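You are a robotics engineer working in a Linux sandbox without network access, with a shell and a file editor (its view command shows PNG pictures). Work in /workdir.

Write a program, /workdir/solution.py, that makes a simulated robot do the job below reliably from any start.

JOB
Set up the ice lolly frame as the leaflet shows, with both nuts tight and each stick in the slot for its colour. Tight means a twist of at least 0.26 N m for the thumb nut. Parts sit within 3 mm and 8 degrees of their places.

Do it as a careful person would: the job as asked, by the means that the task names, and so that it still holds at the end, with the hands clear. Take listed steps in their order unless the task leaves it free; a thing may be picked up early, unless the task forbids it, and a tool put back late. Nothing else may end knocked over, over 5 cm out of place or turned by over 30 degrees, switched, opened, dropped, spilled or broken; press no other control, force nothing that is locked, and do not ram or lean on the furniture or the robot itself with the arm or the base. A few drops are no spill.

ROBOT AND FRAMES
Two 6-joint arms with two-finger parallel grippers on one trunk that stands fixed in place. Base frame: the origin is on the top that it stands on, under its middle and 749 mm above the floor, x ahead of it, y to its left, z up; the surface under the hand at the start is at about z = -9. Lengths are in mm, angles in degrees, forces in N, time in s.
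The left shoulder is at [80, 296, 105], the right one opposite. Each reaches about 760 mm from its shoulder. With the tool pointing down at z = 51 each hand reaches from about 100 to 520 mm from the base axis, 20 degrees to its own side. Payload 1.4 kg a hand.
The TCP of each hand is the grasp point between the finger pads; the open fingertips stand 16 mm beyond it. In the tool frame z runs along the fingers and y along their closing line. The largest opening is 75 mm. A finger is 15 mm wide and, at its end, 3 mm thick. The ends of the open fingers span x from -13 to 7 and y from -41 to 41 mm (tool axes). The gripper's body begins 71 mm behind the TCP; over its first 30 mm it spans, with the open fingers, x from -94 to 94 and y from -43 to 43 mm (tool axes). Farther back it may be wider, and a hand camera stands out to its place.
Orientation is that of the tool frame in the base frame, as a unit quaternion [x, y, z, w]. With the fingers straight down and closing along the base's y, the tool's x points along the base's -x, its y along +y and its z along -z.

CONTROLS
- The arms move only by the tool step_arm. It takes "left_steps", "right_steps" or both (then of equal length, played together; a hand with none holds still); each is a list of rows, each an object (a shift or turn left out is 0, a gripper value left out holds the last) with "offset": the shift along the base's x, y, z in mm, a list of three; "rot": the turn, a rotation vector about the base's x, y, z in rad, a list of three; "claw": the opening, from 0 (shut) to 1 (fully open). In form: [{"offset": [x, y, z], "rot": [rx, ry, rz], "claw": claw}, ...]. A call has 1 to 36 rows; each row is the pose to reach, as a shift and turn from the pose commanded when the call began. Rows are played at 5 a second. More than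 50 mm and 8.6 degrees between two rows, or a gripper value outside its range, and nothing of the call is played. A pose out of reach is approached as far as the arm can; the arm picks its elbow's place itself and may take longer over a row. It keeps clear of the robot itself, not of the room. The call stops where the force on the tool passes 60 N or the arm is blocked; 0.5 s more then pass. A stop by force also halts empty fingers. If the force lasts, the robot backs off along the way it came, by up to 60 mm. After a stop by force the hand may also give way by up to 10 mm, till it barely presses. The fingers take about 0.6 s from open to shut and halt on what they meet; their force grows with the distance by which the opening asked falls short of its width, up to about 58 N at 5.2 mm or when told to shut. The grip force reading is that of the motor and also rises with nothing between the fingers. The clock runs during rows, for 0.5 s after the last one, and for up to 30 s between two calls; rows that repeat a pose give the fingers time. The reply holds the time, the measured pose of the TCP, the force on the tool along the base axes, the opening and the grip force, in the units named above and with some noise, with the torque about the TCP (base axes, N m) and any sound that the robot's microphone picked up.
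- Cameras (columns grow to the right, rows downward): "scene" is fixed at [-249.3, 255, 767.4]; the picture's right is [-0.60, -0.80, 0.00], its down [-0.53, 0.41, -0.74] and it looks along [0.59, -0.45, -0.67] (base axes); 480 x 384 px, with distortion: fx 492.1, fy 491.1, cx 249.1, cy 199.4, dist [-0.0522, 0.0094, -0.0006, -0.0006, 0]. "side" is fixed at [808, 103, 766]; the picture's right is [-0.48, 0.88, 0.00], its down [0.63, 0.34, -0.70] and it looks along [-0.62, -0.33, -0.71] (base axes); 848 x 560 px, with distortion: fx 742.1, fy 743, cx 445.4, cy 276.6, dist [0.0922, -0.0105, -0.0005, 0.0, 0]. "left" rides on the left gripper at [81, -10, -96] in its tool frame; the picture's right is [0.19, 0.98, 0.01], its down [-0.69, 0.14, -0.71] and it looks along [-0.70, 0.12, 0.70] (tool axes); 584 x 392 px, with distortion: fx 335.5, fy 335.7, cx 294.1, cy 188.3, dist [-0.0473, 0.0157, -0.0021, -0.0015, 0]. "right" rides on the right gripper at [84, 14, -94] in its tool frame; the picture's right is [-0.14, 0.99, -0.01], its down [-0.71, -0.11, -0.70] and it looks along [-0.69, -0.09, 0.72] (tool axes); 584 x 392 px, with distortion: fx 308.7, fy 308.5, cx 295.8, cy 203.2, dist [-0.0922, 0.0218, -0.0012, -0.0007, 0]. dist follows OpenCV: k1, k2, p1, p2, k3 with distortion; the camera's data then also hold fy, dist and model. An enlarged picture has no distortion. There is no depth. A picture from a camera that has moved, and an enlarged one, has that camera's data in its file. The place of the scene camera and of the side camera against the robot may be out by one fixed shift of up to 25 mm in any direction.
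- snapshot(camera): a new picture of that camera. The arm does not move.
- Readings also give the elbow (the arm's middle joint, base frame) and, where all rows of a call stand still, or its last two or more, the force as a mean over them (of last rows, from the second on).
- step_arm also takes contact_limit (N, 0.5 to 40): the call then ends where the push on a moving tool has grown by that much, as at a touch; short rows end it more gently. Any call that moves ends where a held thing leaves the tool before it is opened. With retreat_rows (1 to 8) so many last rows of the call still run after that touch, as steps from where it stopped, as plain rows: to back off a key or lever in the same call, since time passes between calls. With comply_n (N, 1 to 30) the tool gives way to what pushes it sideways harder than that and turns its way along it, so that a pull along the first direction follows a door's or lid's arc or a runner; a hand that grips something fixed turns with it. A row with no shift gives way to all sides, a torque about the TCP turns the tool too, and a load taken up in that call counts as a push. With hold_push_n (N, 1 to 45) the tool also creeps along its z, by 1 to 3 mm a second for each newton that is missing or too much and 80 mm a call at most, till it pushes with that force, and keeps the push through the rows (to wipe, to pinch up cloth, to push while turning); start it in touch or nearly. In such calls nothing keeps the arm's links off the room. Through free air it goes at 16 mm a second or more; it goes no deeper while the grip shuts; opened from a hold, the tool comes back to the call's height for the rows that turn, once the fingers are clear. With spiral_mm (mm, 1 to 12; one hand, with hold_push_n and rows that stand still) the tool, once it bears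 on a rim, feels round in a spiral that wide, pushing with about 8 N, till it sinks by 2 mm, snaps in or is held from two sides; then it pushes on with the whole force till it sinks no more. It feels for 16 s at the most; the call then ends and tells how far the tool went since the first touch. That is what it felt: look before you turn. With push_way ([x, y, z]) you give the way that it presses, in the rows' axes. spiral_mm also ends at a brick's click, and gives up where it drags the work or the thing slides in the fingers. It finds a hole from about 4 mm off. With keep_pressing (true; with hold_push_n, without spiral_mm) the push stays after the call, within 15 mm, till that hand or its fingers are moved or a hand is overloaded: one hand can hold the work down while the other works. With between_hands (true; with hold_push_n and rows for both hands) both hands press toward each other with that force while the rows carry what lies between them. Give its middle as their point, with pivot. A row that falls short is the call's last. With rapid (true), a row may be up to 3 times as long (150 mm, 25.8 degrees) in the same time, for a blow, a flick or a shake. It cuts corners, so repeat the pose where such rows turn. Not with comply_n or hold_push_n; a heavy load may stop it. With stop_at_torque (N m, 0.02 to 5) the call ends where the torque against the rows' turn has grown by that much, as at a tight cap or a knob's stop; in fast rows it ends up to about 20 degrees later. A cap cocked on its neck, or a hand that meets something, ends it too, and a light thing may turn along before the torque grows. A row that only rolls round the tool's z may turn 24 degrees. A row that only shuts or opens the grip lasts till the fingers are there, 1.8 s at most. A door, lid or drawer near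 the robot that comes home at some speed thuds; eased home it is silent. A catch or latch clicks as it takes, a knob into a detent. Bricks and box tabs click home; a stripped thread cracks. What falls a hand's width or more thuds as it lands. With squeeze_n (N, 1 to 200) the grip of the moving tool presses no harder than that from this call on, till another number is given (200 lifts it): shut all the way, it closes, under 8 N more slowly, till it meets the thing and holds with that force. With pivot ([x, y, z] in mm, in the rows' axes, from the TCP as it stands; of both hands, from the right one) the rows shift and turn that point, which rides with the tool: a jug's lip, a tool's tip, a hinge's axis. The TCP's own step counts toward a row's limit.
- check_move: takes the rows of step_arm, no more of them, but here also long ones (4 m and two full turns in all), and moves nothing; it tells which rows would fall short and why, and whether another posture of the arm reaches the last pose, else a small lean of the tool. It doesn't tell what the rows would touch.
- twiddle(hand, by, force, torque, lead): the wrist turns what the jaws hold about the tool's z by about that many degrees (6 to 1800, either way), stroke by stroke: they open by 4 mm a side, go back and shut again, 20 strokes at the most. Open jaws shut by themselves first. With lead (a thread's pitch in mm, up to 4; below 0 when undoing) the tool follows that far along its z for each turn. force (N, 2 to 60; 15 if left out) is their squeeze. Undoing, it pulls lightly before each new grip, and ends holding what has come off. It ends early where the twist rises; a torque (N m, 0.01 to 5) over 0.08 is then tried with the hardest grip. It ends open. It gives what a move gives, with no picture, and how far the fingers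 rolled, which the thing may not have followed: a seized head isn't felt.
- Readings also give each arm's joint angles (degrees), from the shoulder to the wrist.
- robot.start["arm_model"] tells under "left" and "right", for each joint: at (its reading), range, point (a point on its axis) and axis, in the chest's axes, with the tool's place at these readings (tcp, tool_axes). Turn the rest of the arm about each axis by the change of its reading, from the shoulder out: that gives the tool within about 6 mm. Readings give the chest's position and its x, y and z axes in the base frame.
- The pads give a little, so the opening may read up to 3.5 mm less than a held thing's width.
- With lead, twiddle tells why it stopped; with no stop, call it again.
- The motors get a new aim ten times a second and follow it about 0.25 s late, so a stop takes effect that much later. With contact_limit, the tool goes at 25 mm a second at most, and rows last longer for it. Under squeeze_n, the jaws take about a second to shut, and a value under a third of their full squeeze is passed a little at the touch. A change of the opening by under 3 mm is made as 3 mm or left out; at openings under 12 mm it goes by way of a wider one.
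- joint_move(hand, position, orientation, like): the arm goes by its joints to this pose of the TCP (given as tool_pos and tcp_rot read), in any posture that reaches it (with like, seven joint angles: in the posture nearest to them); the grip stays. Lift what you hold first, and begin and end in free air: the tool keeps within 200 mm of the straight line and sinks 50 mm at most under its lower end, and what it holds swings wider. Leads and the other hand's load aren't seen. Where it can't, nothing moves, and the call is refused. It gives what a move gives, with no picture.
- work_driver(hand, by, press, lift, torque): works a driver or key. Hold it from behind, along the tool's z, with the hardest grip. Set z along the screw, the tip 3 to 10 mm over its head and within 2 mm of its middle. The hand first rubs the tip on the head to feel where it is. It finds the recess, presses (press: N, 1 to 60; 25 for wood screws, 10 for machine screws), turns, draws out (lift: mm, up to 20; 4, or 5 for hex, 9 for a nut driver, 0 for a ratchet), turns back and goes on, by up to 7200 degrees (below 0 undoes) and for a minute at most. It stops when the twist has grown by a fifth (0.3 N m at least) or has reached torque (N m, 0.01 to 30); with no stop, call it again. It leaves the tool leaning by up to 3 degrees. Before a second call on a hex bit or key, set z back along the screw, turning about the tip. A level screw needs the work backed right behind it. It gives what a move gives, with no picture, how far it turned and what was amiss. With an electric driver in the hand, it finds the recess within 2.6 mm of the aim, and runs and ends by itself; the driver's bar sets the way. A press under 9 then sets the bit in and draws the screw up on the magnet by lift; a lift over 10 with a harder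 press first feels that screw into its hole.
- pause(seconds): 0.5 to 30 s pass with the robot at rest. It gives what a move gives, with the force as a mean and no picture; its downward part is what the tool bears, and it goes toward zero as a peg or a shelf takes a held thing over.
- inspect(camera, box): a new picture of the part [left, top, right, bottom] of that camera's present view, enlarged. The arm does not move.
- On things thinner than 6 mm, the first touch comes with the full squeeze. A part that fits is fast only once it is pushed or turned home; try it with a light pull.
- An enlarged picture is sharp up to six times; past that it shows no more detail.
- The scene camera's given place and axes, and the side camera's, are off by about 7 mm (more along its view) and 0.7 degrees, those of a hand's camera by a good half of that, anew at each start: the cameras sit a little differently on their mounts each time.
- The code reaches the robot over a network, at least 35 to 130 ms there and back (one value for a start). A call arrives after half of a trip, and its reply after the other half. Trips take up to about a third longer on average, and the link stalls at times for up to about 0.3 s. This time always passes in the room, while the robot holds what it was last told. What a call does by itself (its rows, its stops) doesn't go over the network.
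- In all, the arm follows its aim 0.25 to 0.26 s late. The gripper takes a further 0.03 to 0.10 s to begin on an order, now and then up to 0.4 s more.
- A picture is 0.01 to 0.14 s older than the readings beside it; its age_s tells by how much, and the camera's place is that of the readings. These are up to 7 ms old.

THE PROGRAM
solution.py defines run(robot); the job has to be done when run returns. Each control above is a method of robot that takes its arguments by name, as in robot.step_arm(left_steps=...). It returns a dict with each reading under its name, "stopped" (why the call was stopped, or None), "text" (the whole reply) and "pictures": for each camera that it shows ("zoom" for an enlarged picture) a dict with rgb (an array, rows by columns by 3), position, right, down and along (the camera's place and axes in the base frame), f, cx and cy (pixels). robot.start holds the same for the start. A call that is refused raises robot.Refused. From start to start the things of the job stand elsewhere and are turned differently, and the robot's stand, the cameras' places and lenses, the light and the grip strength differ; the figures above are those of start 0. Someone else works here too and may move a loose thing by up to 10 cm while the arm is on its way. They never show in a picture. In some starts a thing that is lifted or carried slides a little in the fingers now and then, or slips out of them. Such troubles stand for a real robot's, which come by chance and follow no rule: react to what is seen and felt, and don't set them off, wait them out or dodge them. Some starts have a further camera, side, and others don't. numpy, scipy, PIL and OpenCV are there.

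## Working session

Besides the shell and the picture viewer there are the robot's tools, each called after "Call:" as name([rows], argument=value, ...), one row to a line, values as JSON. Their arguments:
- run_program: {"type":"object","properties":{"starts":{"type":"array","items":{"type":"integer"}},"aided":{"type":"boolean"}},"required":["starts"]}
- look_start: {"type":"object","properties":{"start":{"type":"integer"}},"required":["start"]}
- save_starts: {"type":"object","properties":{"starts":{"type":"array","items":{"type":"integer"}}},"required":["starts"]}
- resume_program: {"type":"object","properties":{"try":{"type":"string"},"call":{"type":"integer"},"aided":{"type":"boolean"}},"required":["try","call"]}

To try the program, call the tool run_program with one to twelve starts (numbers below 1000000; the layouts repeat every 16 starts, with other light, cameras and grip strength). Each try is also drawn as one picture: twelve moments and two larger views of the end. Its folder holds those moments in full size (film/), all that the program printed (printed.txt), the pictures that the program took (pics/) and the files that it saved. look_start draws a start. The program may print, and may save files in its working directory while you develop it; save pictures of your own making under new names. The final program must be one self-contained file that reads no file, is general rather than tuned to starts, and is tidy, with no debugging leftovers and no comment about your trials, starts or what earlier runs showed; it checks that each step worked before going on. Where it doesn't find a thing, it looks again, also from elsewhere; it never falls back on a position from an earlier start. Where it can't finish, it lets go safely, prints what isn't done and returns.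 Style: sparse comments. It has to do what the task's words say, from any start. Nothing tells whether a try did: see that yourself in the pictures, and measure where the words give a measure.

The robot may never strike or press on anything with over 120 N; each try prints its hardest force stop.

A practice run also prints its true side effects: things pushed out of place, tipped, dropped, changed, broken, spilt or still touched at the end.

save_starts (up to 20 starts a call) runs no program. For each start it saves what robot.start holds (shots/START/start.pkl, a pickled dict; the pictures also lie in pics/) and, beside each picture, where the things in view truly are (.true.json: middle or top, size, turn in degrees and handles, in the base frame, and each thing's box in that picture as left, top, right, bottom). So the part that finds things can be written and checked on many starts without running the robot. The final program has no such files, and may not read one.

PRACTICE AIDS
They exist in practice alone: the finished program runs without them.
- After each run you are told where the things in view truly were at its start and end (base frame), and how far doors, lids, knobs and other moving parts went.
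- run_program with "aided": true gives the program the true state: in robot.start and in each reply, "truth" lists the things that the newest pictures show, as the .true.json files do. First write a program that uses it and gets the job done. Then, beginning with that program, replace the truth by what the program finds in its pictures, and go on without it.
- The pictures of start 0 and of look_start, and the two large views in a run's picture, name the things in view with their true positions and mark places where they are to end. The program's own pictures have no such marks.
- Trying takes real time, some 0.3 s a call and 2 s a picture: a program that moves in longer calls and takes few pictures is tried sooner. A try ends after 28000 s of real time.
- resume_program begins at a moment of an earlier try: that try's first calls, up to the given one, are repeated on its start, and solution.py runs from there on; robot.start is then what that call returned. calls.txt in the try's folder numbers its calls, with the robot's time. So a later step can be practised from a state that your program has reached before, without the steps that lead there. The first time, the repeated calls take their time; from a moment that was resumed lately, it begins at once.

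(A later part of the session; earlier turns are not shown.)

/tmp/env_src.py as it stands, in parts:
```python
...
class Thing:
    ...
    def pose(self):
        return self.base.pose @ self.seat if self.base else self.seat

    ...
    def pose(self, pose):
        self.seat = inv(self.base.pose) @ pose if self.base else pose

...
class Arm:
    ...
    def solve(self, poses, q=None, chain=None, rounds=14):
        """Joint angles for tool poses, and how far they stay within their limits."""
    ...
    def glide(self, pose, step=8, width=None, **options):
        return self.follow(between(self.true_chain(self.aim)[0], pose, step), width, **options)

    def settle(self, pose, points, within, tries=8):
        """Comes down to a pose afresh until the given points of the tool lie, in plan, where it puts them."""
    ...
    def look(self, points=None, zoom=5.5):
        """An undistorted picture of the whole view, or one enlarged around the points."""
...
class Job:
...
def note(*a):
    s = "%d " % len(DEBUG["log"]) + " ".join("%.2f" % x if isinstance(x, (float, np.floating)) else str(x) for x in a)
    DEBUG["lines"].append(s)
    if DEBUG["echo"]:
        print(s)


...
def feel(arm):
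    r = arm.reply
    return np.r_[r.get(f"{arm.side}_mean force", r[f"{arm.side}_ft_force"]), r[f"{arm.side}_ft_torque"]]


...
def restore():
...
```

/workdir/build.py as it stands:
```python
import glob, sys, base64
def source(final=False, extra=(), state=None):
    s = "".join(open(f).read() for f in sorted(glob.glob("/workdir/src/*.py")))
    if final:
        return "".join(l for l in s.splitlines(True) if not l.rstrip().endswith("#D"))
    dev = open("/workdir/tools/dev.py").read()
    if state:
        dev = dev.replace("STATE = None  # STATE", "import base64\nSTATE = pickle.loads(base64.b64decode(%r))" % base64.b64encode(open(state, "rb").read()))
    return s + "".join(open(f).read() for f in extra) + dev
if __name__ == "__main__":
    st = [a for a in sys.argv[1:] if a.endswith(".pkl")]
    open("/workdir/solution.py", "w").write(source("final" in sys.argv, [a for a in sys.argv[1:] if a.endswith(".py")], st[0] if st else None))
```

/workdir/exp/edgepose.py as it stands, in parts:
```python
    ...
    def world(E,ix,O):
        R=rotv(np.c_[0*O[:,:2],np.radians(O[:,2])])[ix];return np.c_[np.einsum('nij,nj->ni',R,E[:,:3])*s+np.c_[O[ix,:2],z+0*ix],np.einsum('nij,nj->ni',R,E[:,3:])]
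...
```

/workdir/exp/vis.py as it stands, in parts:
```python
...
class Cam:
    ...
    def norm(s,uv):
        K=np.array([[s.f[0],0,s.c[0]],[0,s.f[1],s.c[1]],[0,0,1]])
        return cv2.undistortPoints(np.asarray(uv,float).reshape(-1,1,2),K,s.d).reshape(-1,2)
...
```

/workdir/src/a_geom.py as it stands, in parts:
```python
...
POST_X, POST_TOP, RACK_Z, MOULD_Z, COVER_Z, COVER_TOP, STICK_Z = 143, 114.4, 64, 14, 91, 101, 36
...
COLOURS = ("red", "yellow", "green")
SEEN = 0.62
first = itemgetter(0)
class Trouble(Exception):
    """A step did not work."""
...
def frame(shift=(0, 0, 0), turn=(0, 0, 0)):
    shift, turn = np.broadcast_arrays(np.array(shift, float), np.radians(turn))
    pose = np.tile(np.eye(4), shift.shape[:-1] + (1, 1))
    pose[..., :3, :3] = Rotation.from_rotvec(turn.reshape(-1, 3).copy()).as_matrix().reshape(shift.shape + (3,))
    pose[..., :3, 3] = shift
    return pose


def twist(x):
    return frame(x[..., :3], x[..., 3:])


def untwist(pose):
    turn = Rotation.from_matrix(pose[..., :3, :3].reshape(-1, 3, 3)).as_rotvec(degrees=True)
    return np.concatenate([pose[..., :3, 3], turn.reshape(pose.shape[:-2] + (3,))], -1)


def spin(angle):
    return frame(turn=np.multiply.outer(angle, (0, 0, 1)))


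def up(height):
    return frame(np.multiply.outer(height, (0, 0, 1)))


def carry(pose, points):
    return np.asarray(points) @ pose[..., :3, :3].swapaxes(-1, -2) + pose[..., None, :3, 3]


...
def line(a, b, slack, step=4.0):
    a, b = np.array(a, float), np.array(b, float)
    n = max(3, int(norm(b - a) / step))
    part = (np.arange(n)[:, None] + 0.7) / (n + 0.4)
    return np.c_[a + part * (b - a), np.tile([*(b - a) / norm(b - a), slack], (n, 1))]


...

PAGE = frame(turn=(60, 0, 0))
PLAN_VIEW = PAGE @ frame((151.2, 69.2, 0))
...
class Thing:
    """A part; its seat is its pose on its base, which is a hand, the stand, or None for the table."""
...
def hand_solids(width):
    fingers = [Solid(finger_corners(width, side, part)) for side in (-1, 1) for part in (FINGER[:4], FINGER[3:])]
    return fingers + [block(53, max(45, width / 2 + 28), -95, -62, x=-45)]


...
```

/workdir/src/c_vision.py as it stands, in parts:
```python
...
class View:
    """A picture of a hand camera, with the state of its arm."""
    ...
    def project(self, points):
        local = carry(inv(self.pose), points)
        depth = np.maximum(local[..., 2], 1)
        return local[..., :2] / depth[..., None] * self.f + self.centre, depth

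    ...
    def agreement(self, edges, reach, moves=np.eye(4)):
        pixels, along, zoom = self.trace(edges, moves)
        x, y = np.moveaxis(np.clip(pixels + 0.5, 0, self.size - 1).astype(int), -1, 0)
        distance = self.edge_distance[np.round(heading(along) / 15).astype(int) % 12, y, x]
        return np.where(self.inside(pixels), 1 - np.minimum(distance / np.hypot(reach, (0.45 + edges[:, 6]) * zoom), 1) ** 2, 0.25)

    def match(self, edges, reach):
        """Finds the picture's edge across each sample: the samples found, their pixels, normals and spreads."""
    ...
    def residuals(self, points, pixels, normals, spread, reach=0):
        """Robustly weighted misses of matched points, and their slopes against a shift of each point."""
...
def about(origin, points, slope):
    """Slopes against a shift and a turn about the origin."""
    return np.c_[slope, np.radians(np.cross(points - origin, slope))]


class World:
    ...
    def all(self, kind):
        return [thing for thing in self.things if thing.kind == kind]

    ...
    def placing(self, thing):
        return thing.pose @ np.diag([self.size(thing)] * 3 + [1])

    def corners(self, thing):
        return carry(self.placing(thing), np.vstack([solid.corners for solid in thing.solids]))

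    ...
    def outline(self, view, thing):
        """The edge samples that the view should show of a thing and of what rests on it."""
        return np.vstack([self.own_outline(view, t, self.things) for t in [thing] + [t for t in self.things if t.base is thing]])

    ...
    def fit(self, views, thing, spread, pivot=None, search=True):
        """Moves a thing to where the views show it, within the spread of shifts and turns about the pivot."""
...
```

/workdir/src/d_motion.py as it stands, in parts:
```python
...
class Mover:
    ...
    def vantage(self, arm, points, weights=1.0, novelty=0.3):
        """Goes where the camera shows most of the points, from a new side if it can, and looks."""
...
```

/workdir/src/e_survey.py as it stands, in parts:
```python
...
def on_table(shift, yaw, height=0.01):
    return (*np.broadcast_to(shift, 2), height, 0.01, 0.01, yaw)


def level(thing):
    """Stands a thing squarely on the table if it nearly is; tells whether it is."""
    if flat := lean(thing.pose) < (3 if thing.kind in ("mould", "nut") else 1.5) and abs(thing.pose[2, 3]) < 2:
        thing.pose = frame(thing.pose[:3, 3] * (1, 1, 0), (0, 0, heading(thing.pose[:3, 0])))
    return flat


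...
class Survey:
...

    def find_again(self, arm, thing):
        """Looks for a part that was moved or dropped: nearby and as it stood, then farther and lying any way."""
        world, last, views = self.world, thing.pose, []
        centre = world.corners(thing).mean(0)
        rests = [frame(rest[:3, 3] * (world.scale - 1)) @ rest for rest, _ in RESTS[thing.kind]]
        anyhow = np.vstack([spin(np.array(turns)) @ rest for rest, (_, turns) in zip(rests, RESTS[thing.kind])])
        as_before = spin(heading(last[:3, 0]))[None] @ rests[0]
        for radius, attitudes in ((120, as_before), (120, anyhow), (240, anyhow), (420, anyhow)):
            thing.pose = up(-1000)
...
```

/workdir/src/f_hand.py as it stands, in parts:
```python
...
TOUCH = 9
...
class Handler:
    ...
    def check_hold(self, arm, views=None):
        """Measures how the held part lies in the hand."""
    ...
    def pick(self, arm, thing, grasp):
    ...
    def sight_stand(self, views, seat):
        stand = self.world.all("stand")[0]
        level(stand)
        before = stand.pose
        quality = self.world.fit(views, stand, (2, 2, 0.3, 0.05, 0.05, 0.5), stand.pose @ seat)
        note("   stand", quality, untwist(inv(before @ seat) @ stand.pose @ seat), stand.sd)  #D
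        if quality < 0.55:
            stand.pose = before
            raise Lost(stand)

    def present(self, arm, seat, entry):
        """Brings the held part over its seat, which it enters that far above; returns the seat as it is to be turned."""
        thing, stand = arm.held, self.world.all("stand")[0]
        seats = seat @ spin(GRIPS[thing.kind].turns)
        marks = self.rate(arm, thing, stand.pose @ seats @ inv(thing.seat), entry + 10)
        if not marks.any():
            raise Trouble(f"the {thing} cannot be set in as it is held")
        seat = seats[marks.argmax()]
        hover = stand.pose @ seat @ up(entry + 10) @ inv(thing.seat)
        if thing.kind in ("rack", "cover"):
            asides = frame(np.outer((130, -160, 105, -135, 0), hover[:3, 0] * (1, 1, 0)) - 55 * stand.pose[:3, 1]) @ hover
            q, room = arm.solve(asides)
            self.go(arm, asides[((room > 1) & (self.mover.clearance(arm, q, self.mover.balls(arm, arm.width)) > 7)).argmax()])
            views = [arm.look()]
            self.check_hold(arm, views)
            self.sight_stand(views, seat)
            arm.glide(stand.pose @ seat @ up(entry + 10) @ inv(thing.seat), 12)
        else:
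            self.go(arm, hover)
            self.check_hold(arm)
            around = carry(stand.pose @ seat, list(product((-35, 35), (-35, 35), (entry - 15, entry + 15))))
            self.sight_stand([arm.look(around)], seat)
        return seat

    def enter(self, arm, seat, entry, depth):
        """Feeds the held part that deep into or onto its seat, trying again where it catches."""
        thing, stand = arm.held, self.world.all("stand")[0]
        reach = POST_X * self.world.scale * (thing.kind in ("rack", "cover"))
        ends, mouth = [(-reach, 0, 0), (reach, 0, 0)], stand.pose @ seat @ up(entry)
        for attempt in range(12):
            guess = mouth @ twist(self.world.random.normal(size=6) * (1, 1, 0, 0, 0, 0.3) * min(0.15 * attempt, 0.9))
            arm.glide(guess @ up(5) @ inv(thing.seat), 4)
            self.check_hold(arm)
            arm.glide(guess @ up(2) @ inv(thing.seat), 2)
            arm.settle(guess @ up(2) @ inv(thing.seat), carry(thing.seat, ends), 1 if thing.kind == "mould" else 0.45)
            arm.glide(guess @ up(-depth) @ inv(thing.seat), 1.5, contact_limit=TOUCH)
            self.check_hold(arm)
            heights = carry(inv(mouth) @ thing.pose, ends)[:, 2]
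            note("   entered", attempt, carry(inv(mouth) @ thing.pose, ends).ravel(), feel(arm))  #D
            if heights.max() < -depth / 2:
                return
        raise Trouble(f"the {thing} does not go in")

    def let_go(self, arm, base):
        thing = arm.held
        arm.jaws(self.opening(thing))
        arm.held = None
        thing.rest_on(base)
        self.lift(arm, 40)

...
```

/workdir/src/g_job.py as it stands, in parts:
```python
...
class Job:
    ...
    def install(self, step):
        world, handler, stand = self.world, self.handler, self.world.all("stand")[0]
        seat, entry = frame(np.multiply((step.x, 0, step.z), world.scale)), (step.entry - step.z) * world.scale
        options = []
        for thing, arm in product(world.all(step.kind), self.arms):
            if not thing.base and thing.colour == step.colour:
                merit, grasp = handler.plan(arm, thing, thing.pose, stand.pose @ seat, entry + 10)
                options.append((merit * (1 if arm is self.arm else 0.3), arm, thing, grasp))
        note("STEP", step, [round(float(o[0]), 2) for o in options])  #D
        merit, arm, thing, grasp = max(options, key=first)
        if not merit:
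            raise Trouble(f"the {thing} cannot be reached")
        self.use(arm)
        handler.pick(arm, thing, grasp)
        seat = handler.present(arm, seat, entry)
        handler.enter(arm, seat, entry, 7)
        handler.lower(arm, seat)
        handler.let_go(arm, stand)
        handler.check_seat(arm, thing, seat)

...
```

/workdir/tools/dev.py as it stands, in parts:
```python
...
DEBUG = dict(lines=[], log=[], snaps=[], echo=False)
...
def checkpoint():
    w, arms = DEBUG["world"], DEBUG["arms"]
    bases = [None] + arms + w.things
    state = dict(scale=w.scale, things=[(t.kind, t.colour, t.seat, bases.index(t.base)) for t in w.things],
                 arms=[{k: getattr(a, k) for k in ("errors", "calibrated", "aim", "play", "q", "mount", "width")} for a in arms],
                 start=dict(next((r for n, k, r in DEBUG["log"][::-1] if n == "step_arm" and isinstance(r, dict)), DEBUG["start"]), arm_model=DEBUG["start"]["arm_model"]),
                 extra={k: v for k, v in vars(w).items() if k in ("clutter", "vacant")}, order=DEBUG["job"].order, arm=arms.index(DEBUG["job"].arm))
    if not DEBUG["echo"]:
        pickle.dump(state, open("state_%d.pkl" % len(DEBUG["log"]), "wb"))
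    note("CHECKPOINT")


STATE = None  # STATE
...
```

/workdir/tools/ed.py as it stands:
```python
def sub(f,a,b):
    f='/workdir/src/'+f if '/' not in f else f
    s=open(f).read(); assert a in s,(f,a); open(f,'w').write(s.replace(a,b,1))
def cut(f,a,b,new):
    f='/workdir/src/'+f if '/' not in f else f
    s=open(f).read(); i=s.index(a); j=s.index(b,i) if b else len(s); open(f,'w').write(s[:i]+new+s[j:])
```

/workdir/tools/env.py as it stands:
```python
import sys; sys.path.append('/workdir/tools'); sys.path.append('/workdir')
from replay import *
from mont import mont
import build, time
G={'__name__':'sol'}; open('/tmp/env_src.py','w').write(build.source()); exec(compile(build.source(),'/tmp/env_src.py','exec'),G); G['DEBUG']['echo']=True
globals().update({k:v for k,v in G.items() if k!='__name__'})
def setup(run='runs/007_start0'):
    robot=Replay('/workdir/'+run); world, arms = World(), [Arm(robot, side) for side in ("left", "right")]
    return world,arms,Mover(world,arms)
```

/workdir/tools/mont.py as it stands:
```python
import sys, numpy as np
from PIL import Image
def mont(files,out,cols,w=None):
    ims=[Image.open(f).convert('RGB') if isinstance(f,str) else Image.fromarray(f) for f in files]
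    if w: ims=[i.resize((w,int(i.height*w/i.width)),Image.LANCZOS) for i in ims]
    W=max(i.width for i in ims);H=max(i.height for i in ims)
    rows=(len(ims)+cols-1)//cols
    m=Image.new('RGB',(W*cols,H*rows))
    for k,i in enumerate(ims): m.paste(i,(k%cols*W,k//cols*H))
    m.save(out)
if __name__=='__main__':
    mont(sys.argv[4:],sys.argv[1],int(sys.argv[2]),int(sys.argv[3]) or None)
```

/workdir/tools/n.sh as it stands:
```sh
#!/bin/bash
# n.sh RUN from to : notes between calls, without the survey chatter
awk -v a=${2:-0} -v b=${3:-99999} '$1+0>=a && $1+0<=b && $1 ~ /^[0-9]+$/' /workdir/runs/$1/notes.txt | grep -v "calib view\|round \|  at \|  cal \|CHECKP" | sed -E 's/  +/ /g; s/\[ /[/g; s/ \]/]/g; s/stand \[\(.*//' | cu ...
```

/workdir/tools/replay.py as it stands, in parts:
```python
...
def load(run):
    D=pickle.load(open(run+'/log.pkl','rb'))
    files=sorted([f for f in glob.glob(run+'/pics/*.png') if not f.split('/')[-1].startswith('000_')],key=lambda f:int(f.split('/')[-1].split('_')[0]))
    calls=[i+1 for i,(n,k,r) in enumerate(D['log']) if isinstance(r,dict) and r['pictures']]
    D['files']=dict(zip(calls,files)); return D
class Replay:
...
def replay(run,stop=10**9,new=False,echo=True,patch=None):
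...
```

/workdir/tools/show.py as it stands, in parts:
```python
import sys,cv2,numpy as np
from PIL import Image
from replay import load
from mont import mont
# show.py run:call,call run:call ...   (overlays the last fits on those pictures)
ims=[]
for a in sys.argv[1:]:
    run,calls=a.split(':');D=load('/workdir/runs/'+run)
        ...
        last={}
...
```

View /tmp/a.png

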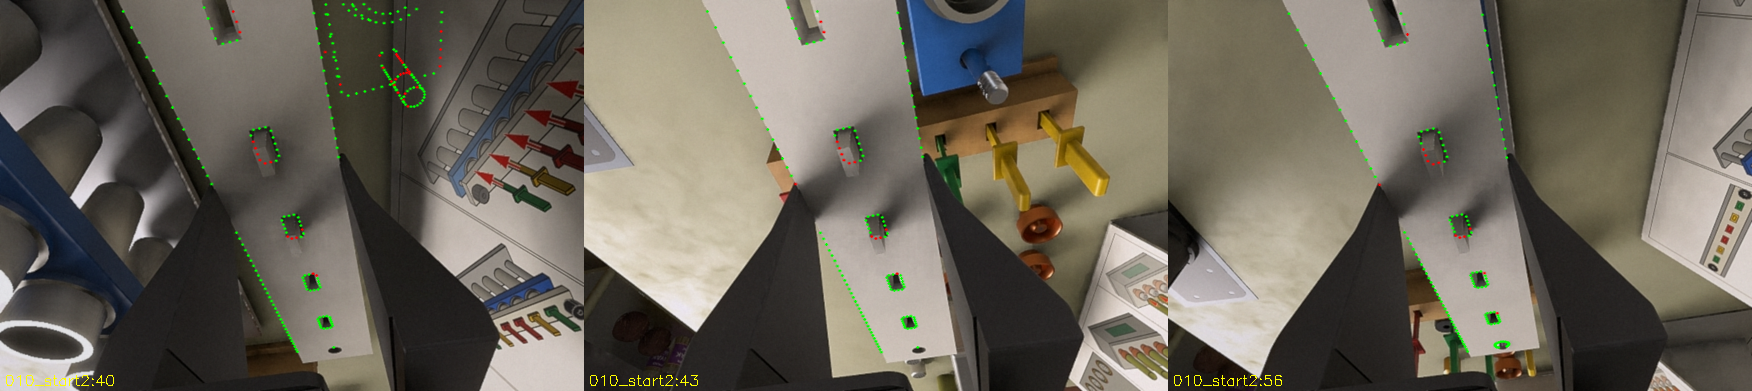

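```bash
cd /workdir && python3 - <<'E'
import sys; sys.path.append('/workdir/tools')
from ed import *
sub('tools/replay.py',"D['files']=dict(zip(calls,files))","D['files']=dict(zip(calls,files[-len(calls):]))")
sub('f_hand.py','(2, 2, 0.3, 0.05, 0.05, 0.5), stand.pose @ seat)','(2, 2, 0.4, 0.02, 0.02, 0.02), stand.pose @ seat)')
cut('f_hand.py','    def enter(','    def let_go(','''    def enter(self, arm, mouth, depth):
        """Feeds the held part that deep past the pose where it enters, trying again where it catches."""
        thing = arm.held
        reach = POST_X * self.world.scale * (thing.kind in PLATES)
        ends = np.array([(-reach, 0, 0), (reach, 0, 0)])

        def feed(pose):
            arm.glide(pose @ up(-depth) @ inv(thing.seat), 1.5, contact_limit=TOUCH)
            self.check_hold(arm)
            note("   entered", attempt, carry(inv(mouth) @ thing.pose, ends).ravel(), feel(arm))  #D
            return carry(inv(mouth) @ thing.pose, ends)[:, 2] < -depth / 2

        for attempt in range(10):
            guess = mouth @ spin(137 * attempt) @ frame((0.8 * max(attempt - 1, 0) ** 0.5, 0, 0)) @ spin(-137 * attempt)
            arm.glide(guess @ up(5) @ inv(thing.seat), 4)
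            self.check_hold(arm)
            arm.glide(guess @ up(2) @ inv(thing.seat), 2)
            arm.settle(guess @ up(2) @ inv(thing.seat), carry(thing.seat, ends), 1.2 if thing.kind == "mould" else 0.6, 5)
            inside = feed(guess)
            if inside.sum() == 1:
                # One post is in: swing the plate about it until the other hole drops over its post.
                end = ends[inside][0]
                hinge = mouth @ frame(carry(inv(mouth) @ thing.pose, [end])[0] * (1, 1, 0))
                for angle in (0, 0.25, -0.25, 0.5, -0.5, 0.75, -0.75, 1, -1):
                    swung = hinge @ spin(angle) @ frame(-end)
                    arm.glide(swung @ up(-4) @ inv(thing.seat), 0.7)
                    note("   swing", angle, carry(inv(mouth) @ thing.pose, ends).ravel(), feel(arm))  #D
                    if carry(inv(mouth) @ thing.pose, [-end])[0, 2] < -2.5 and (inside := feed(swung)).all():
                        break
            if inside.all():
                return
        raise Trouble(f"the {thing} does not go in")

''')
sub('f_hand.py','''        thing, stand = arm.held, self.world.all("stand")[0]
        for attempt in range(5):
''','''        thing, stand = arm.held, self.world.all("stand")[0]
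        if thing.kind in PLATES:
            stand.pose = stand.pose @ seat @ twist(untwist(inv(stand.pose @ seat) @ thing.pose) * (0.7, 0.7, 0, 0, 0, 0.7)) @ inv(seat)
        for attempt in range(5):
''')
sub('f_hand.py','if thing.kind in ("rack", "cover"):','if thing.kind in PLATES:')
sub('a_geom.py','SEEN = 0.62','PLATES = ("rack", "cover")\nSEEN = 0.62')
sub('g_job.py','handler.enter(arm, seat, entry, 7)','handler.enter(arm, stand.pose @ seat @ up(entry), 7)')
sub('g_job.py','''        handler.pick(arm, thing, grasp)
''','''        if step.kind == "cover":
            self.survey.measure_stand(arm)
        handler.pick(arm, thing, grasp)
''')
sub('e_survey.py','''    def find_again(''','''    def measure_stand(self, arm):
        stand, views = self.world.all("stand")[0], []
        level(stand)
        before = stand.pose  #D
        for x in (-POST_X, POST_X) * 2:
            end = carry(self.world.placing(stand), list(product((0.6 * x, 1.1 * x), (-34, 34), (0, 60, POST_TOP))))
            self.mover.vantage(arm, end)
            views.append(arm.look(end))
        quality = self.world.fit(views, stand, on_table(3, 1.5))
        note("   measured", quality, untwist(inv(before) @ stand.pose), stand.sd)  #D
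        if quality < 0.55:
            self.find_again(arm, stand)

    def find_again(''')
E
python3 build.py runs/010_start2/state_28.pkl; head -3 runs/010_start2/calls.txt; tail -2 runs/010_start2/calls.txt; ls runs/010_start2/pics | head -5
```

```text
1 0.1 s snapshot
2 0.2 s snapshot
3 2.6 s step_arm
352 528.8 s step_arm
353 528.9 s inspect
227_zoom.json
227_zoom.png
228_left.json
228_left.png
229_right.json
```

```bash
cd /workdir && python3 - <<'E'
import sys,pickle; sys.path.append('/workdir/tools')
from ed import *
sub('tools/dev.py','''        pickle.dump(state, open("state_%d.pkl" % len(DEBUG["log"]), "wb"))
    note("CHECKPOINT")''','''        state["call"] = len(DEBUG["log"]) + (STATE["call"] if STATE else 0)
        pickle.dump(state, open("state_%d.pkl" % state["call"], "wb"))
        note("CHECKPOINT", state["call"])''')
s=pickle.load(open('runs/010_start2/state_28.pkl','rb')); s['call']=221; pickle.dump(s,open('runs/010_start2/state_221.pkl','wb'))
E
python3 build.py runs/010_start2/state_221.pkl
```

```text
(no output)
```

Call:
resume_program(try="010_start2", call=221, aided=true)

```text
start 2: the program ran to its end; ended at 517 s after 107 calls; force stops 0; side effects: lolly stick3 is still touched; picture: runs/011_start2/film.png
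truly, at the start (base frame, mm): mould stand middle [353.0, -184.0, 59.0], turned -85.0 degrees; mould rack middle [215.0, -189.0, 5.0], turned -75.0 degrees; slotted cover middle [442.0, -134.0, 5.0], turned -82.0 degrees; lolly mould middle [194.0, 17.0, 40.0], turned -78.0 degrees; green stick middle [322.0, -409.0, 58.0], turned -84.0 degrees; lolly mould middle [151.0, 81.0, 40.0], turned -85.0 degrees; yellow stick middle [390.0, -402.0, 58.0], turned -84.0 degrees; lolly mould middle [282.0, 22.0, 40.0], turned -96.0 degrees; red stick middle [252.0, -416.0, 58.0], turned -84.0 degrees; lolly mould middle [210.0, 114.0, 40.0], turned -73.0 degrees; red stick middle [285.0, -412.0, 58.0], turned -84.0 degrees; lolly mould middle [350.0, 44.0, 40.0], turned -88.0 degrees; yellow stick middle [428.0, -399.0, 58.0], turned -84.0 degrees; lolly mould middle [318.0, 113.0, 40.0], turned -81.0 degrees; green stick middle [355.0, -406.0, 58.0], turned -84.0 degrees; thumb nut middle [219.0, -489.0, 8.0], turned -82.0 degrees
truly, at the end (base frame, mm): mould stand middle [353.0, -184.0, 59.0], turned -85.0 degrees; mould rack middle [352.0, -184.0, 71.0], turned 95.0 degrees; slotted cover middle [352.0, -185.0, 99.0], turned -85.0 degrees; lolly mould middle [361.0, -293.0, 54.0], turned -127.0 degrees; green stick middle [343.0, -76.0, 92.0], turned -85.0 degrees; lolly mould middle [358.0, -250.0, 54.0], turned -94.0 degrees; yellow stick middle [391.0, -402.0, 58.0], turned -84.0 degrees; lolly mould middle [353.0, -206.0, 54.0], turned -114.0 degrees; red stick middle [251.0, -416.0, 58.0], turned -84.0 degrees; lolly mould middle [346.0, -119.0, 54.0], turned 19.0 degrees; red stick middle [286.0, -412.0, 58.0], turned -84.0 degrees; lolly mould middle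 [350.0, -163.0, 54.0], turned -69.0 degrees; yellow stick middle [343.0, -119.0, 158.0], turned -85.0 degrees; lolly mould middle [343.0, -76.0, 54.0], turned -93.0 degrees; green stick middle [356.0, -405.0, 58.0], turned -84.0 degrees; thumb nut middle [219.0, -489.0, 8.0], turned -82.0 degrees
EXC <run_path>.Trouble: the yellow stick does not go down
```

```bash
cd /workdir && export OMP_NUM_THREADS=1 && tools/n.sh 011_start2 | grep -v "TRUE\|hold cover\|sight cover"; grep CHECK runs/011_start2/notes.txt
```

```text
4 STEP Step(kind='cover', colour=None, x=0, z=91, entry=114.4) [0.0, 0.66]
16 measured 0.78 [-0.97 1.09 0.01 0. -0.01 0.11] [0.02 0.02 0.01 0.01 0.01 0.01]
16 pick cover right [434.28 -130.53 0. 0. -0.01 -81.33] tilt 0.00
24 settle 2 [-0.45 0.64 -0.41 -0.43 0.64 -0.4]
25 shut 49.50 [-0.18 0.19 -0.04 -0.13 -0.02 -0.14] [-2.04 -1.16 0.67 0.08 0. 0.]
29 stand 0.69 [-0.63 0.5 -0.09 -0. 0. 0.] [0.15 0.11 0.35 0.02 0.02 0.02]
37 settle 4 [0.24 0.65 0.41 0.47 0.67 -0.86]
39 entered 0 [-147.85 0.69 -7.57 149.14 -0.13 -7.06] [1.3 0.3 -1. 0.04 0.02 -0.07]
40 stopped right stopped in row 5 (right hand): the force on the tool changed by as much as was asked; the commanded pose now lies on the row's line, as far along as the 
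40 down [0. 0.12 8.56 0.64 0.12 -0.04] [-2.3 -1.7 -2.2 0.07 -0.01 0.07]
43 down [-0.66 0.13 0.36 -0.38 -0.08 -0.02] [0.4 -0.3 1.2 0.03 0.02 -0.01]
46 seated 0.87 [-0.78 -0.14 0.85 -0.45 0.01 0.08]
46 STEP Step(kind='stick', colour='green', x=np.float64(-105.0), z=36, entry=101) [0.0, 0.49, 0.0, 0.44]
46 pick green stick right [315.36 -405.91 6.23 0.93 1.82 97.12] tilt 30.00
48 sight green stick 0.78 [0.25 2.04 -0.68 0.09 -0.39 -0.7]
50 sight green stick 0.84 [0.32 2. -0.36 1.58 -0.03 -0.71]
52 sight green stick 0.78 [0.15 1.09 -0.75 1.43 -0.16 -0.57]
53 settle 1 [0.47 -0.14 -0.18 0.46 -0.12 -0.16]
54 shut 13.80 [0.8 0.21 0.3 0.41 -0.17 -0.11] [0.07 -0.05 0.25 0.02 0.03 0.03]
56 hold green stick 13.80 0.80 [-0.23 0.26 0.15 -0.17 -0.35 0.08] [0.79 0.27 1.11 0.48 1.99 0.62]
58 hold green stick 13.80 0.77 [-0.53 0.32 1.48 0.26 -0.78 -0.06] [0.78 0.29 1.12 0.5 1.87 0.62]
59 stand 0.92 [0.1 0.16 -0.06 0. 0.01 0.] [0.13 0.25 0.25 0.02 0.02 0.02]
61 hold green stick 13.80 0.76 [-0.4 -0.08 0.39 0.24 -0.22 -0.04] [0.78 0.29 1.1 0.45 1.07 0.61]
67 settle 4 [0.17 -1.21 -1.03 0.17 -1.21 -1.03]
69 hold green stick 13.80 0.87 [-0.15 -0.06 0.13 0.13 -0.64 0.01] [0.79 0.28 1.11 0.48 1.86 0.62]
69 entered 0 [-1.1 0.34 -7.15 -1.1 0.34 -7.15] [2.3 0.9 1.2 -0.03 0.05 0.04]
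70 down [-1.42 -0.78 -0.74 -0.49 0.85 -0.37] [0.8 1.2 1.9 0. 0.04 -0.02]
73 seated 0.74 [-0.4 -0.19 -0.53 0.02 -0.08 -0.4]
73 STEP Step(kind='stick', colour='yellow', x=np.float64(-63.0), z=36, entry=101) [0.0, 0.52, 0.0, 0.54]
73 pick yellow stick right [421.79 -395.06 6.23 0.03 0.73 102.21] tilt 20.00
75 sight yellow stick 0.74 [0.87 1.01 -0.77 0.11 -0.21 -1.46]
77 sight yellow stick 0.75 [0.23 2.29 -0.75 1.82 -0.33 -1.85]
79 sight yellow stick 0.81 [-0.27 2.74 -0.73 2.1 -0.01 -2.33]
80 settle 1 [0.57 0.83 -0.6 0.55 0.85 -0.54]
81 shut 13.80 [0.39 -0.39 -0.47 0.4 -0.29 -0.17] [0.24 -0.03 0.05 -0.03 0. 0.]
83 hold yellow stick 13.80 0.81 [-0.62 -0.05 1.32 0.21 -2.23 -0.1] [0.84 0.3 1.2 0.44 1.87 0.65]
85 hold yellow stick 13.80 0.77 [-0.28 -0.07 0.25 0.24 -1.39 -0.07] [0.86 0.3 1.16 0.41 1.47 0.65]
86 stand 0.85 [0.11 0.37 0. 0. 0.01 0.01] [0.08 0.16 0.21 0.02 0.02 0.02]
88 hold yellow stick 13.80 0.83 [0.02 0.23 0.59 -0.05 -1.5 0.05] [0.88 0.3 1.22 0.35 0.97 0.65]
90 settle 1 [0.4 0.44 -0.37 0.4 0.44 -0.37]
91 stopped right stopped in row 6 (right hand): the force on the tool changed by as much as was asked; the commanded pose now lies on the row's line, as far along as the 
92 hold yellow stick 13.80 0.85 [-0.22 0.08 0.02 0.12 0.8 -0.04] [0.9 0.3 1.18 0.43 1.7 0.65]
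92 entered 0 [-1.35 2.07 -5.44 -1.35 2.07 -5.44] [-0.6 -1. 0.2 -0.01 0.03 -0.03]
93 stopped right stopped in row 2 (right hand): the force on the tool changed by as much as was asked; the commanded pose now lies on the row's line, as far along as the 
93 down [-1.46 2.24 62.26 0.67 0.71 -0.05] [-3.8 -2.4 -2.6 -0.01 -0.03 -0.03]
95 hold yellow stick 13.80 0.86 [-0.35 -0.08 0.68 0.22 -0.68 -0.07] [0.9 0.31 1.22 0.43 1.76 0.66]
96 stopped right stopped in row 3 (right hand): the force on the tool changed by as much as was asked; the commanded pose now lies on the row's line, as far along as the 
96 down [-1.61 -0.12 61.67 -0.19 0.96 -0.09] [-2.6 -2.5 -2.2 -0.01 -0.01 0.]
98 hold yellow stick 13.80 0.87 [-0.32 0.03 0.42 0.05 -0.51 -0.] [0.91 0.31 1.19 0.43 1.75 0.66]
99 stopped right stopped in row 4 (right hand): the force on the tool changed by as much as was asked; the commanded pose now lies on the row's line, as far along as the 
99 down [-0.99 -1.09 61.15 -0.74 0.79 -0.01] [-2.9 -1.9 -3.3 -0.03 -0.05 -0.02]
101 hold yellow stick 13.80 0.87 [-0.04 -0.21 -0.33 0.06 0.11 -0.02] [0.91 0.32 1.16 0.42 1.7 0.66]
102 stopped right stopped in row 4 (right hand): the force on the tool changed by as much as was asked; the commanded pose now lies on the row's line, as far along as the
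102 down [-1.6 -0.82 61.07 -0.91 0.85 0.08] [-4.3 -3.7 -3.9 0. -0.04 0.02]
104 hold yellow stick 13.80 0.88 [0.12 0.04 0.55 -0.09 -0.04 0.01] [0.91 0.31 1.17 0.43 1.73 0.66]
105 stopped right stopped in row 4 (right hand): the force on the tool changed by as much as was asked; the commanded pose now lies on the row's line, as far along as the
105 down [-1.04 -0.4 60.43 -0.41 0.52 0.25] [-2.5 -0.3 0. -0.04 0.03 -0.02]
107 hold yellow stick 13.80 0.87 [-0.53 -0. -0.1 0.05 0.27 0.] [0.91 0.32 1.17 0.42 1.7 0.66]
107 TROUBLE Trouble the yellow stick does not go down
107 Traceback (most recent call last):
107 real 180.19 cpu 11.53
4 CHECKPOINT 225
46 CHECKPOINT 267
73 CHECKPOINT 294
```

```bash
cd /workdir && export OMP_NUM_THREADS=1 && python3 tools/show.py 011_start2:75,79,83,86,107,73
```

```text
(no output)
```

View /tmp/a.png

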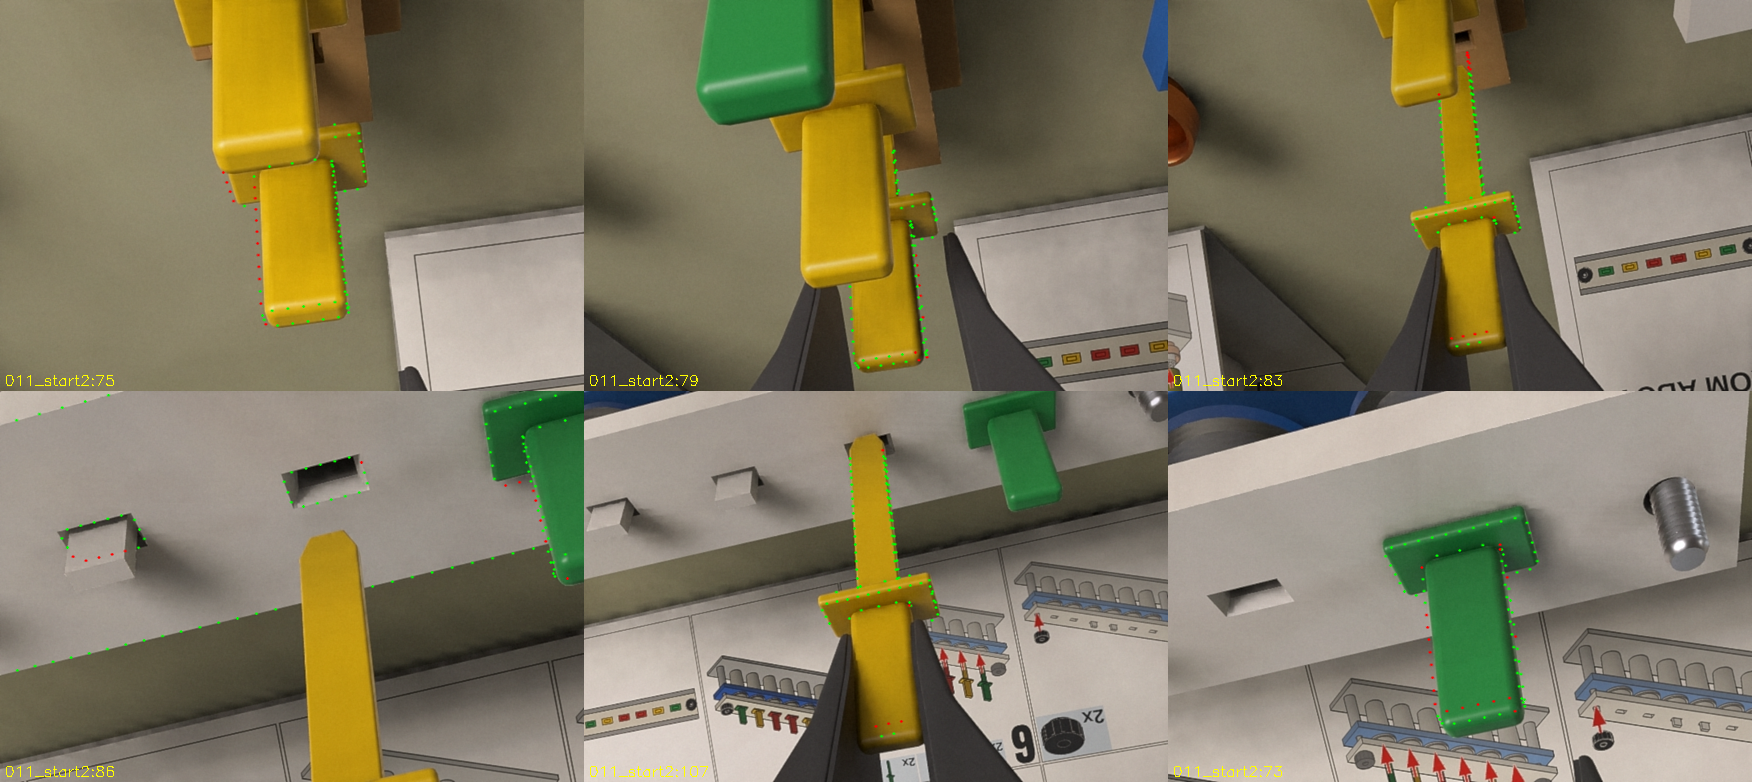

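```bash
cd /workdir && cat > exp/views.py <<'E'


def run(robot):
    job = Job(robot)
    restore()
    w, arm = job.world, job.arm
    sticks = sorted(w.all("stick"), key=lambda t: t.pose[0, 3])
    out = {}
    for name, t, n in (("far", sticks[-1], 7), ("near", sticks[0], 7), ("nut", w.all("nut")[0], 4)):
        out[name] = (t.pose, [])
        for _ in range(n):
            c = w.corners(t)
            job.mover.vantage(arm, c[::3], novelty=2)
            v = arm.look(c)
            out[name][1].append((v.rgb, v.f, v.centre, v.pose))
    pickle.dump((w.scale, out), open("views.pkl", "wb"))
E
python3 build.py runs/011_start2/state_267.pkl exp/views.py
```

```text
(no output)
```

Call:
resume_program(try="011_start2", call=267)

```text
start 2: the program ran to its end; ended at 525 s after 58 calls; force stops 0; side effects: none; picture: runs/012_start2/film.png
truly, at the start (base frame, mm): mould stand middle [353.0, -184.0, 59.0], turned -85.0 degrees; mould rack middle [215.0, -189.0, 5.0], turned -75.0 degrees; slotted cover middle [442.0, -134.0, 5.0], turned -82.0 degrees; lolly mould middle [194.0, 17.0, 40.0], turned -78.0 degrees; green stick middle [322.0, -409.0, 58.0], turned -84.0 degrees; lolly mould middle [151.0, 81.0, 40.0], turned -85.0 degrees; yellow stick middle [390.0, -402.0, 58.0], turned -84.0 degrees; lolly mould middle [282.0, 22.0, 40.0], turned -96.0 degrees; red stick middle [252.0, -416.0, 58.0], turned -84.0 degrees; lolly mould middle [210.0, 114.0, 40.0], turned -73.0 degrees; red stick middle [285.0, -412.0, 58.0], turned -84.0 degrees; lolly mould middle [350.0, 44.0, 40.0], turned -88.0 degrees; yellow stick middle [428.0, -399.0, 58.0], turned -84.0 degrees; lolly mould middle [318.0, 113.0, 40.0], turned -81.0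 degrees; green stick middle [355.0, -406.0, 58.0], turned -84.0 degrees; thumb nut middle [219.0, -489.0, 8.0], turned -82.0 degrees
truly, at the end (base frame, mm): mould stand middle [353.0, -184.0, 59.0], turned -85.0 degrees; mould rack middle [352.0, -184.0, 71.0], turned 95.0 degrees; slotted cover middle [352.0, -184.0, 99.0], turned -85.0 degrees; lolly mould middle [361.0, -293.0, 54.0], turned -127.0 degrees; green stick middle [322.0, -409.0, 58.0], turned -84.0 degrees; lolly mould middle [358.0, -250.0, 54.0], turned -94.0 degrees; yellow stick middle [390.0, -402.0, 58.0], turned -84.0 degrees; lolly mould middle [353.0, -206.0, 54.0], turned -114.0 degrees; red stick middle [252.0, -416.0, 58.0], turned -84.0 degrees; lolly mould middle [346.0, -119.0, 54.0], turned 19.0 degrees; red stick middle [285.0, -412.0, 58.0], turned -84.0 degrees; lolly mould middle [350.0, -163.0, 54.0], turned -69.0 degrees; yellow stick middle [428.0, -399.0, 58.0], turned -84.0 degrees; lolly mould middle [343.0, -76.0, 54.0], turned -93.0 degrees; green stick middle [355.0, -406.0, 58.0], turned -84.0 degrees; thumb nut middle [219.0, -489.0, 8.0], turned -82.0 degrees
```

```bash
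cd /workdir && python3 - <<'E'
import sys,pickle; sys.path.append('tools')
from mont import mont
import cv2
s,out=pickle.load(open('runs/012_start2/views.pkl','rb'))
ims=[v[0][:,96:488] for k in out for v in out[k][1]]
mont([cv2.resize(i,(300,300)) for i in ims],'/tmp/a.png',6)
E
```

```text
(no output)
```

View /tmp/a.png

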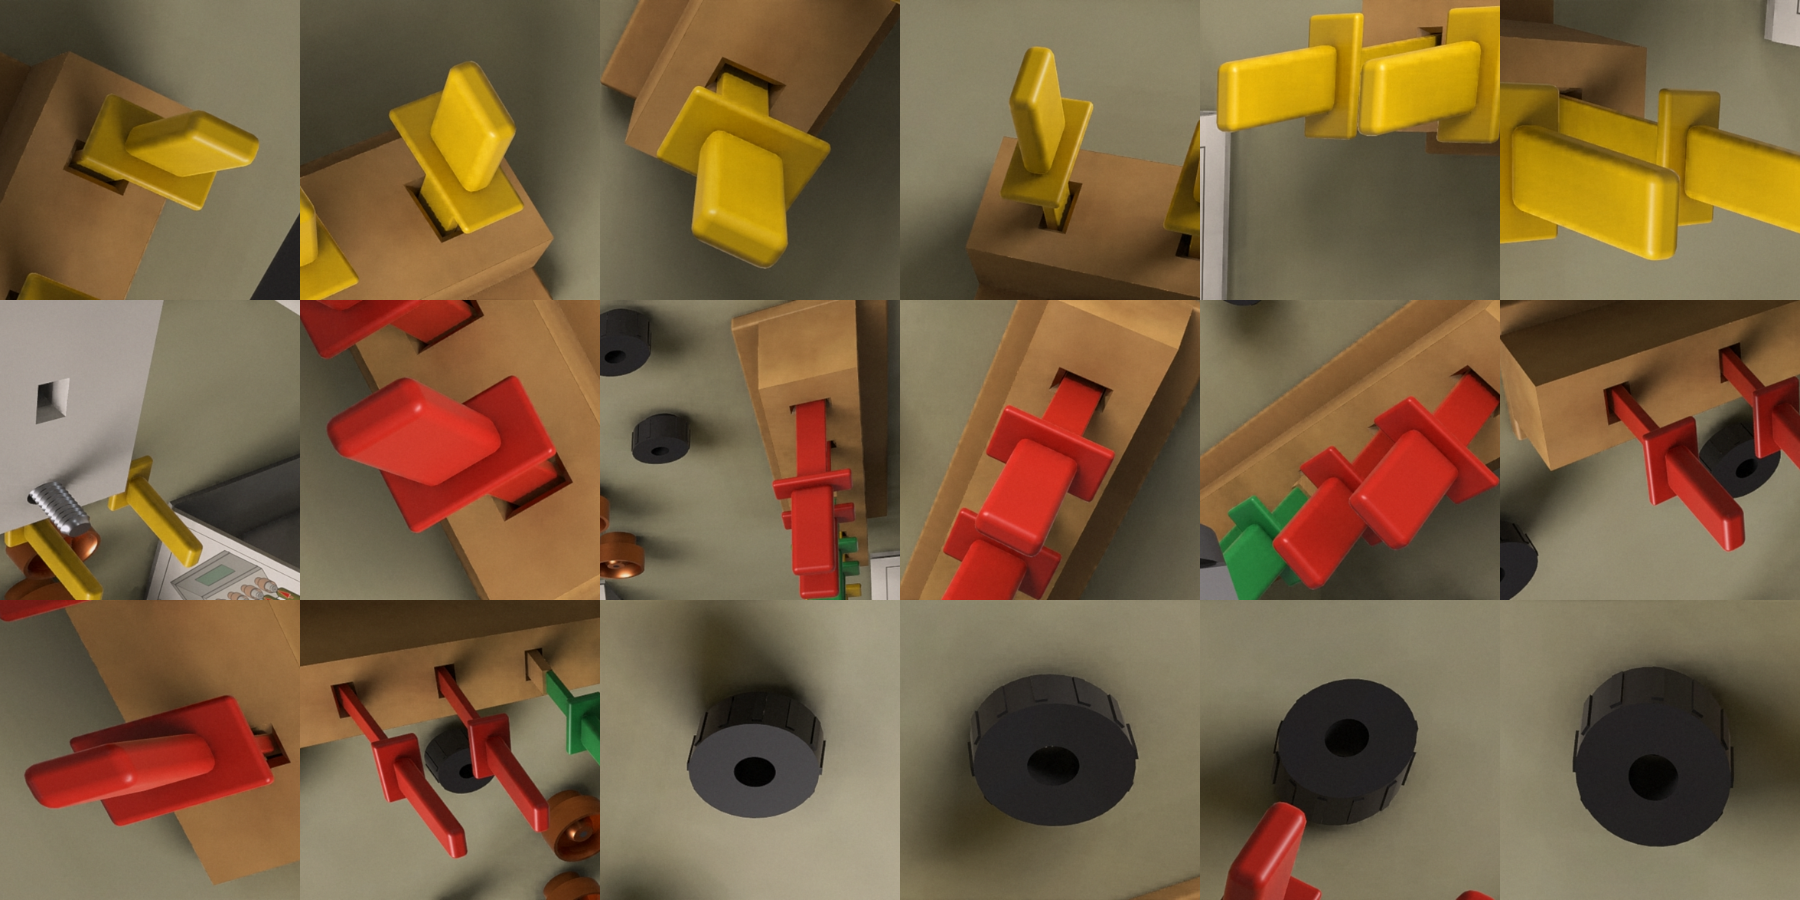

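```bash
cd /workdir && export OMP_NUM_THREADS=1 && python3 - <<'E'
import sys; sys.path.append('/workdir/tools')
from ed import *
sub('a_geom.py','''PAGE = frame(''','''class Rounded(Solid):
    """A block with rounded edges, of which only the skyline shows."""

    def __init__(self, a, b, z0, z1, radius):
        core = np.array(list(product((radius - a, a - radius), (radius - b, b - radius), (z0 + radius, z1 - radius))))
        ways = np.array([way for way in product((-1, 0, 1), repeat=3) if any(way)])
        bulges = radius * ways / norm(ways, axis=1, keepdims=True)
        outward = np.sign(core - core.mean(0))
        super().__init__([c + bulge for c, out in zip(core, outward) for bulge in bulges if (bulge * out >= 0).all()])
        lines = [(line(core[i], core[i | bit], 0.05, 2), outward[i] + outward[i | bit])
                 for i in range(8) for bit in (1, 2, 4) if not i & bit]
        self.radius, self.spines = radius, np.vstack([samples for samples, _ in lines])
        self.outward = np.vstack([np.tile(out, (len(samples), 1)) for samples, out in lines])

    def edges(self, eye):
        normals = np.cross(self.spines[:, 3:6], self.spines[:, :3] - eye)
        normals *= np.sign((normals * self.outward).sum(1, keepdims=True)) / norm(normals, axis=1, keepdims=True)
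        edges = np.c_[self.spines[:, :3] + self.radius * normals, self.spines[:, 3:]]
        return edges[(normals * self.outward >= 0).all(1)]


PAGE = frame(''')
E
cat > /tmp/t6.py <<'E'
import sys; sys.path.append('/workdir/tools')
from env import *
s,out=pickle.load(open('runs/012_start2/views.pkl','rb'))
world,arms,mover=setup(); world.scale=s; arms[1].calibrated=True
def mk(rgb,f,c,pose):
    v=View.__new__(View); v.rgb,v.f,v.centre,v.pose=rgb,f,c,pose; v.size=np.array(rgb.shape[1::-1]); v.arm=arms[1]; v.hand=hand_solids(0); v.call=0; return v
def shape(p): return [Rounded(p[0],p[1],4,p[5]+1,0.3),Rounded(p[2],p[3],p[5],p[6],p[4]),Rounded(p[7],p[8],p[6]-2,100,p[9])]
for name in ('far','near'):
    p=np.array([5,1.5,13,7,0.8,65,68,7,3,1.8])
    views=[mk(*v) for v in out[name][1]]
    t=Thing('stick',out[name][0],'red'); t.solids=shape(p); world.things=[t]
    print(world.fit(views,t,(2,2,.5,2,2,4),t.pose@up(70)),untwist(t.pose))
    offs=np.zeros((len(views),2)); c0=[v.centre.copy() for v in views]
    for it,reach in enumerate((6,5,4,3,3,2,2,2,2,2)):
        n=10+6+2*len(views); H=np.diag(np.r_[np.full(10,1/1.**2),[1e-2]*6,np.full(2*len(views),1/.3**2)]); g=np.zeros(n); g[16:]=offs.ravel()/.3**2
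        for i,v in enumerate(views):
            P=world.placing(t); eye=carry(inv(P),[v.pose[:3,3]])[0]
            e=world.outline(v,t); found,*seen=v.match(e,reach); e=e[found]
            miss,slope=v.residuals(e[:,:3],*seen,reach)
            J=np.zeros((len(e),n))
            for k in range(10):
                q=p.copy(); q[k]+=.01
                E=np.vstack([so.edges(eye) for so in shape(q)]); pts=carry(P,E[:,:3])
                d=pts[None]-e[:,None,:3]; j=norm(d,axis=2).argmin(1); d=d[np.arange(len(e)),j]; d[norm(d,axis=1)>.03]=0
                J[:,k]=(slope*d).sum(1)/.01
            J[:,10:16]=about((t.pose@up(70))[:3,3],e[:,:3],slope)
            J[:,16+2*i:18+2*i]=-slope@v.pose[:3,:2]
            H+=J.T@J; g+=J.T@miss
        st=-np.linalg.solve(H,g); p+=st[:10]; t.solids=shape(p); o=frame((t.pose@up(70))[:3,3]); t.pose=o@twist(st[10:16])@inv(o)@t.pose
        for i,v in enumerate(views): v.pose=v.pose@frame((*st[16+2*i:18+2*i],0))
        offs+=st[16:].reshape(-1,2)
    print(name,p,np.sqrt(np.diag(inv(H)))[:10],untwist(t.pose),world.quality(views,t)); print(offs.ravel())
E
python3 /tmp/t6.py
```

```text
0.40748840403758535 [ 422.16 -393.77    6.39    0.67   -0.28   98.2 ]
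far [ 5.03  1.12 12.62  6.61  0.09 64.53 66.83  6.75  3.23  1.94] [0.03 0.05 0.06 0.06 0.23 0.12 0.17 0.04 0.07 0.18] [ 421.71 -393.94    6.66    0.89    0.1    97.86] 0.5212528430462154
[ 0.02 -0.21 -0.5  -0.04 -0.18  0.58  0.17 -0.55 -0.02 -0.42 -0.18 -0.54 -0.08 -0.16]
0.543798582146962 [ 244.87 -413.29    6.87    1.04    1.65   94.35]
near [ 4.93  1.42 12.8   6.64  2.15 64.17 68.26  6.98  2.8   1.56] [0.02 0.03 0.04 0.03 0.18 0.13 0.18 0.03 0.04 0.13] [ 244.73 -413.24    6.8     1.04    1.58   95.7 ] 0.6341398749984983
[-0.19  0.1  -0.41 -0.11 -0.28 -0.04  0.14  0.25 -0.23  0.07 -0.22 -0.06 -0.01 -0.02]
```

```bash
cd /workdir && export OMP_NUM_THREADS=1 && cat >> /tmp/t6.py <<'E'
    for v in views[:3] if name=='far' else (views[0],views[2],views[5]):
        im=v.rgb.copy(); e=world.outline(v,t)
        for u,gd in zip(v.project(e[:,:3])[0],v.agreement(e,2)): cv2.circle(im,(int(u[0]*8),int(u[1]*8)),8,(0,255,0) if gd>.5 else (0,0,255),-1,cv2.LINE_AA,3)
        G.setdefault('ims',[]).append(im)
mont(G['ims'],'/tmp/a.png',3)
E
python3 /tmp/t6.py >/dev/null
```

```text
(no output)
```

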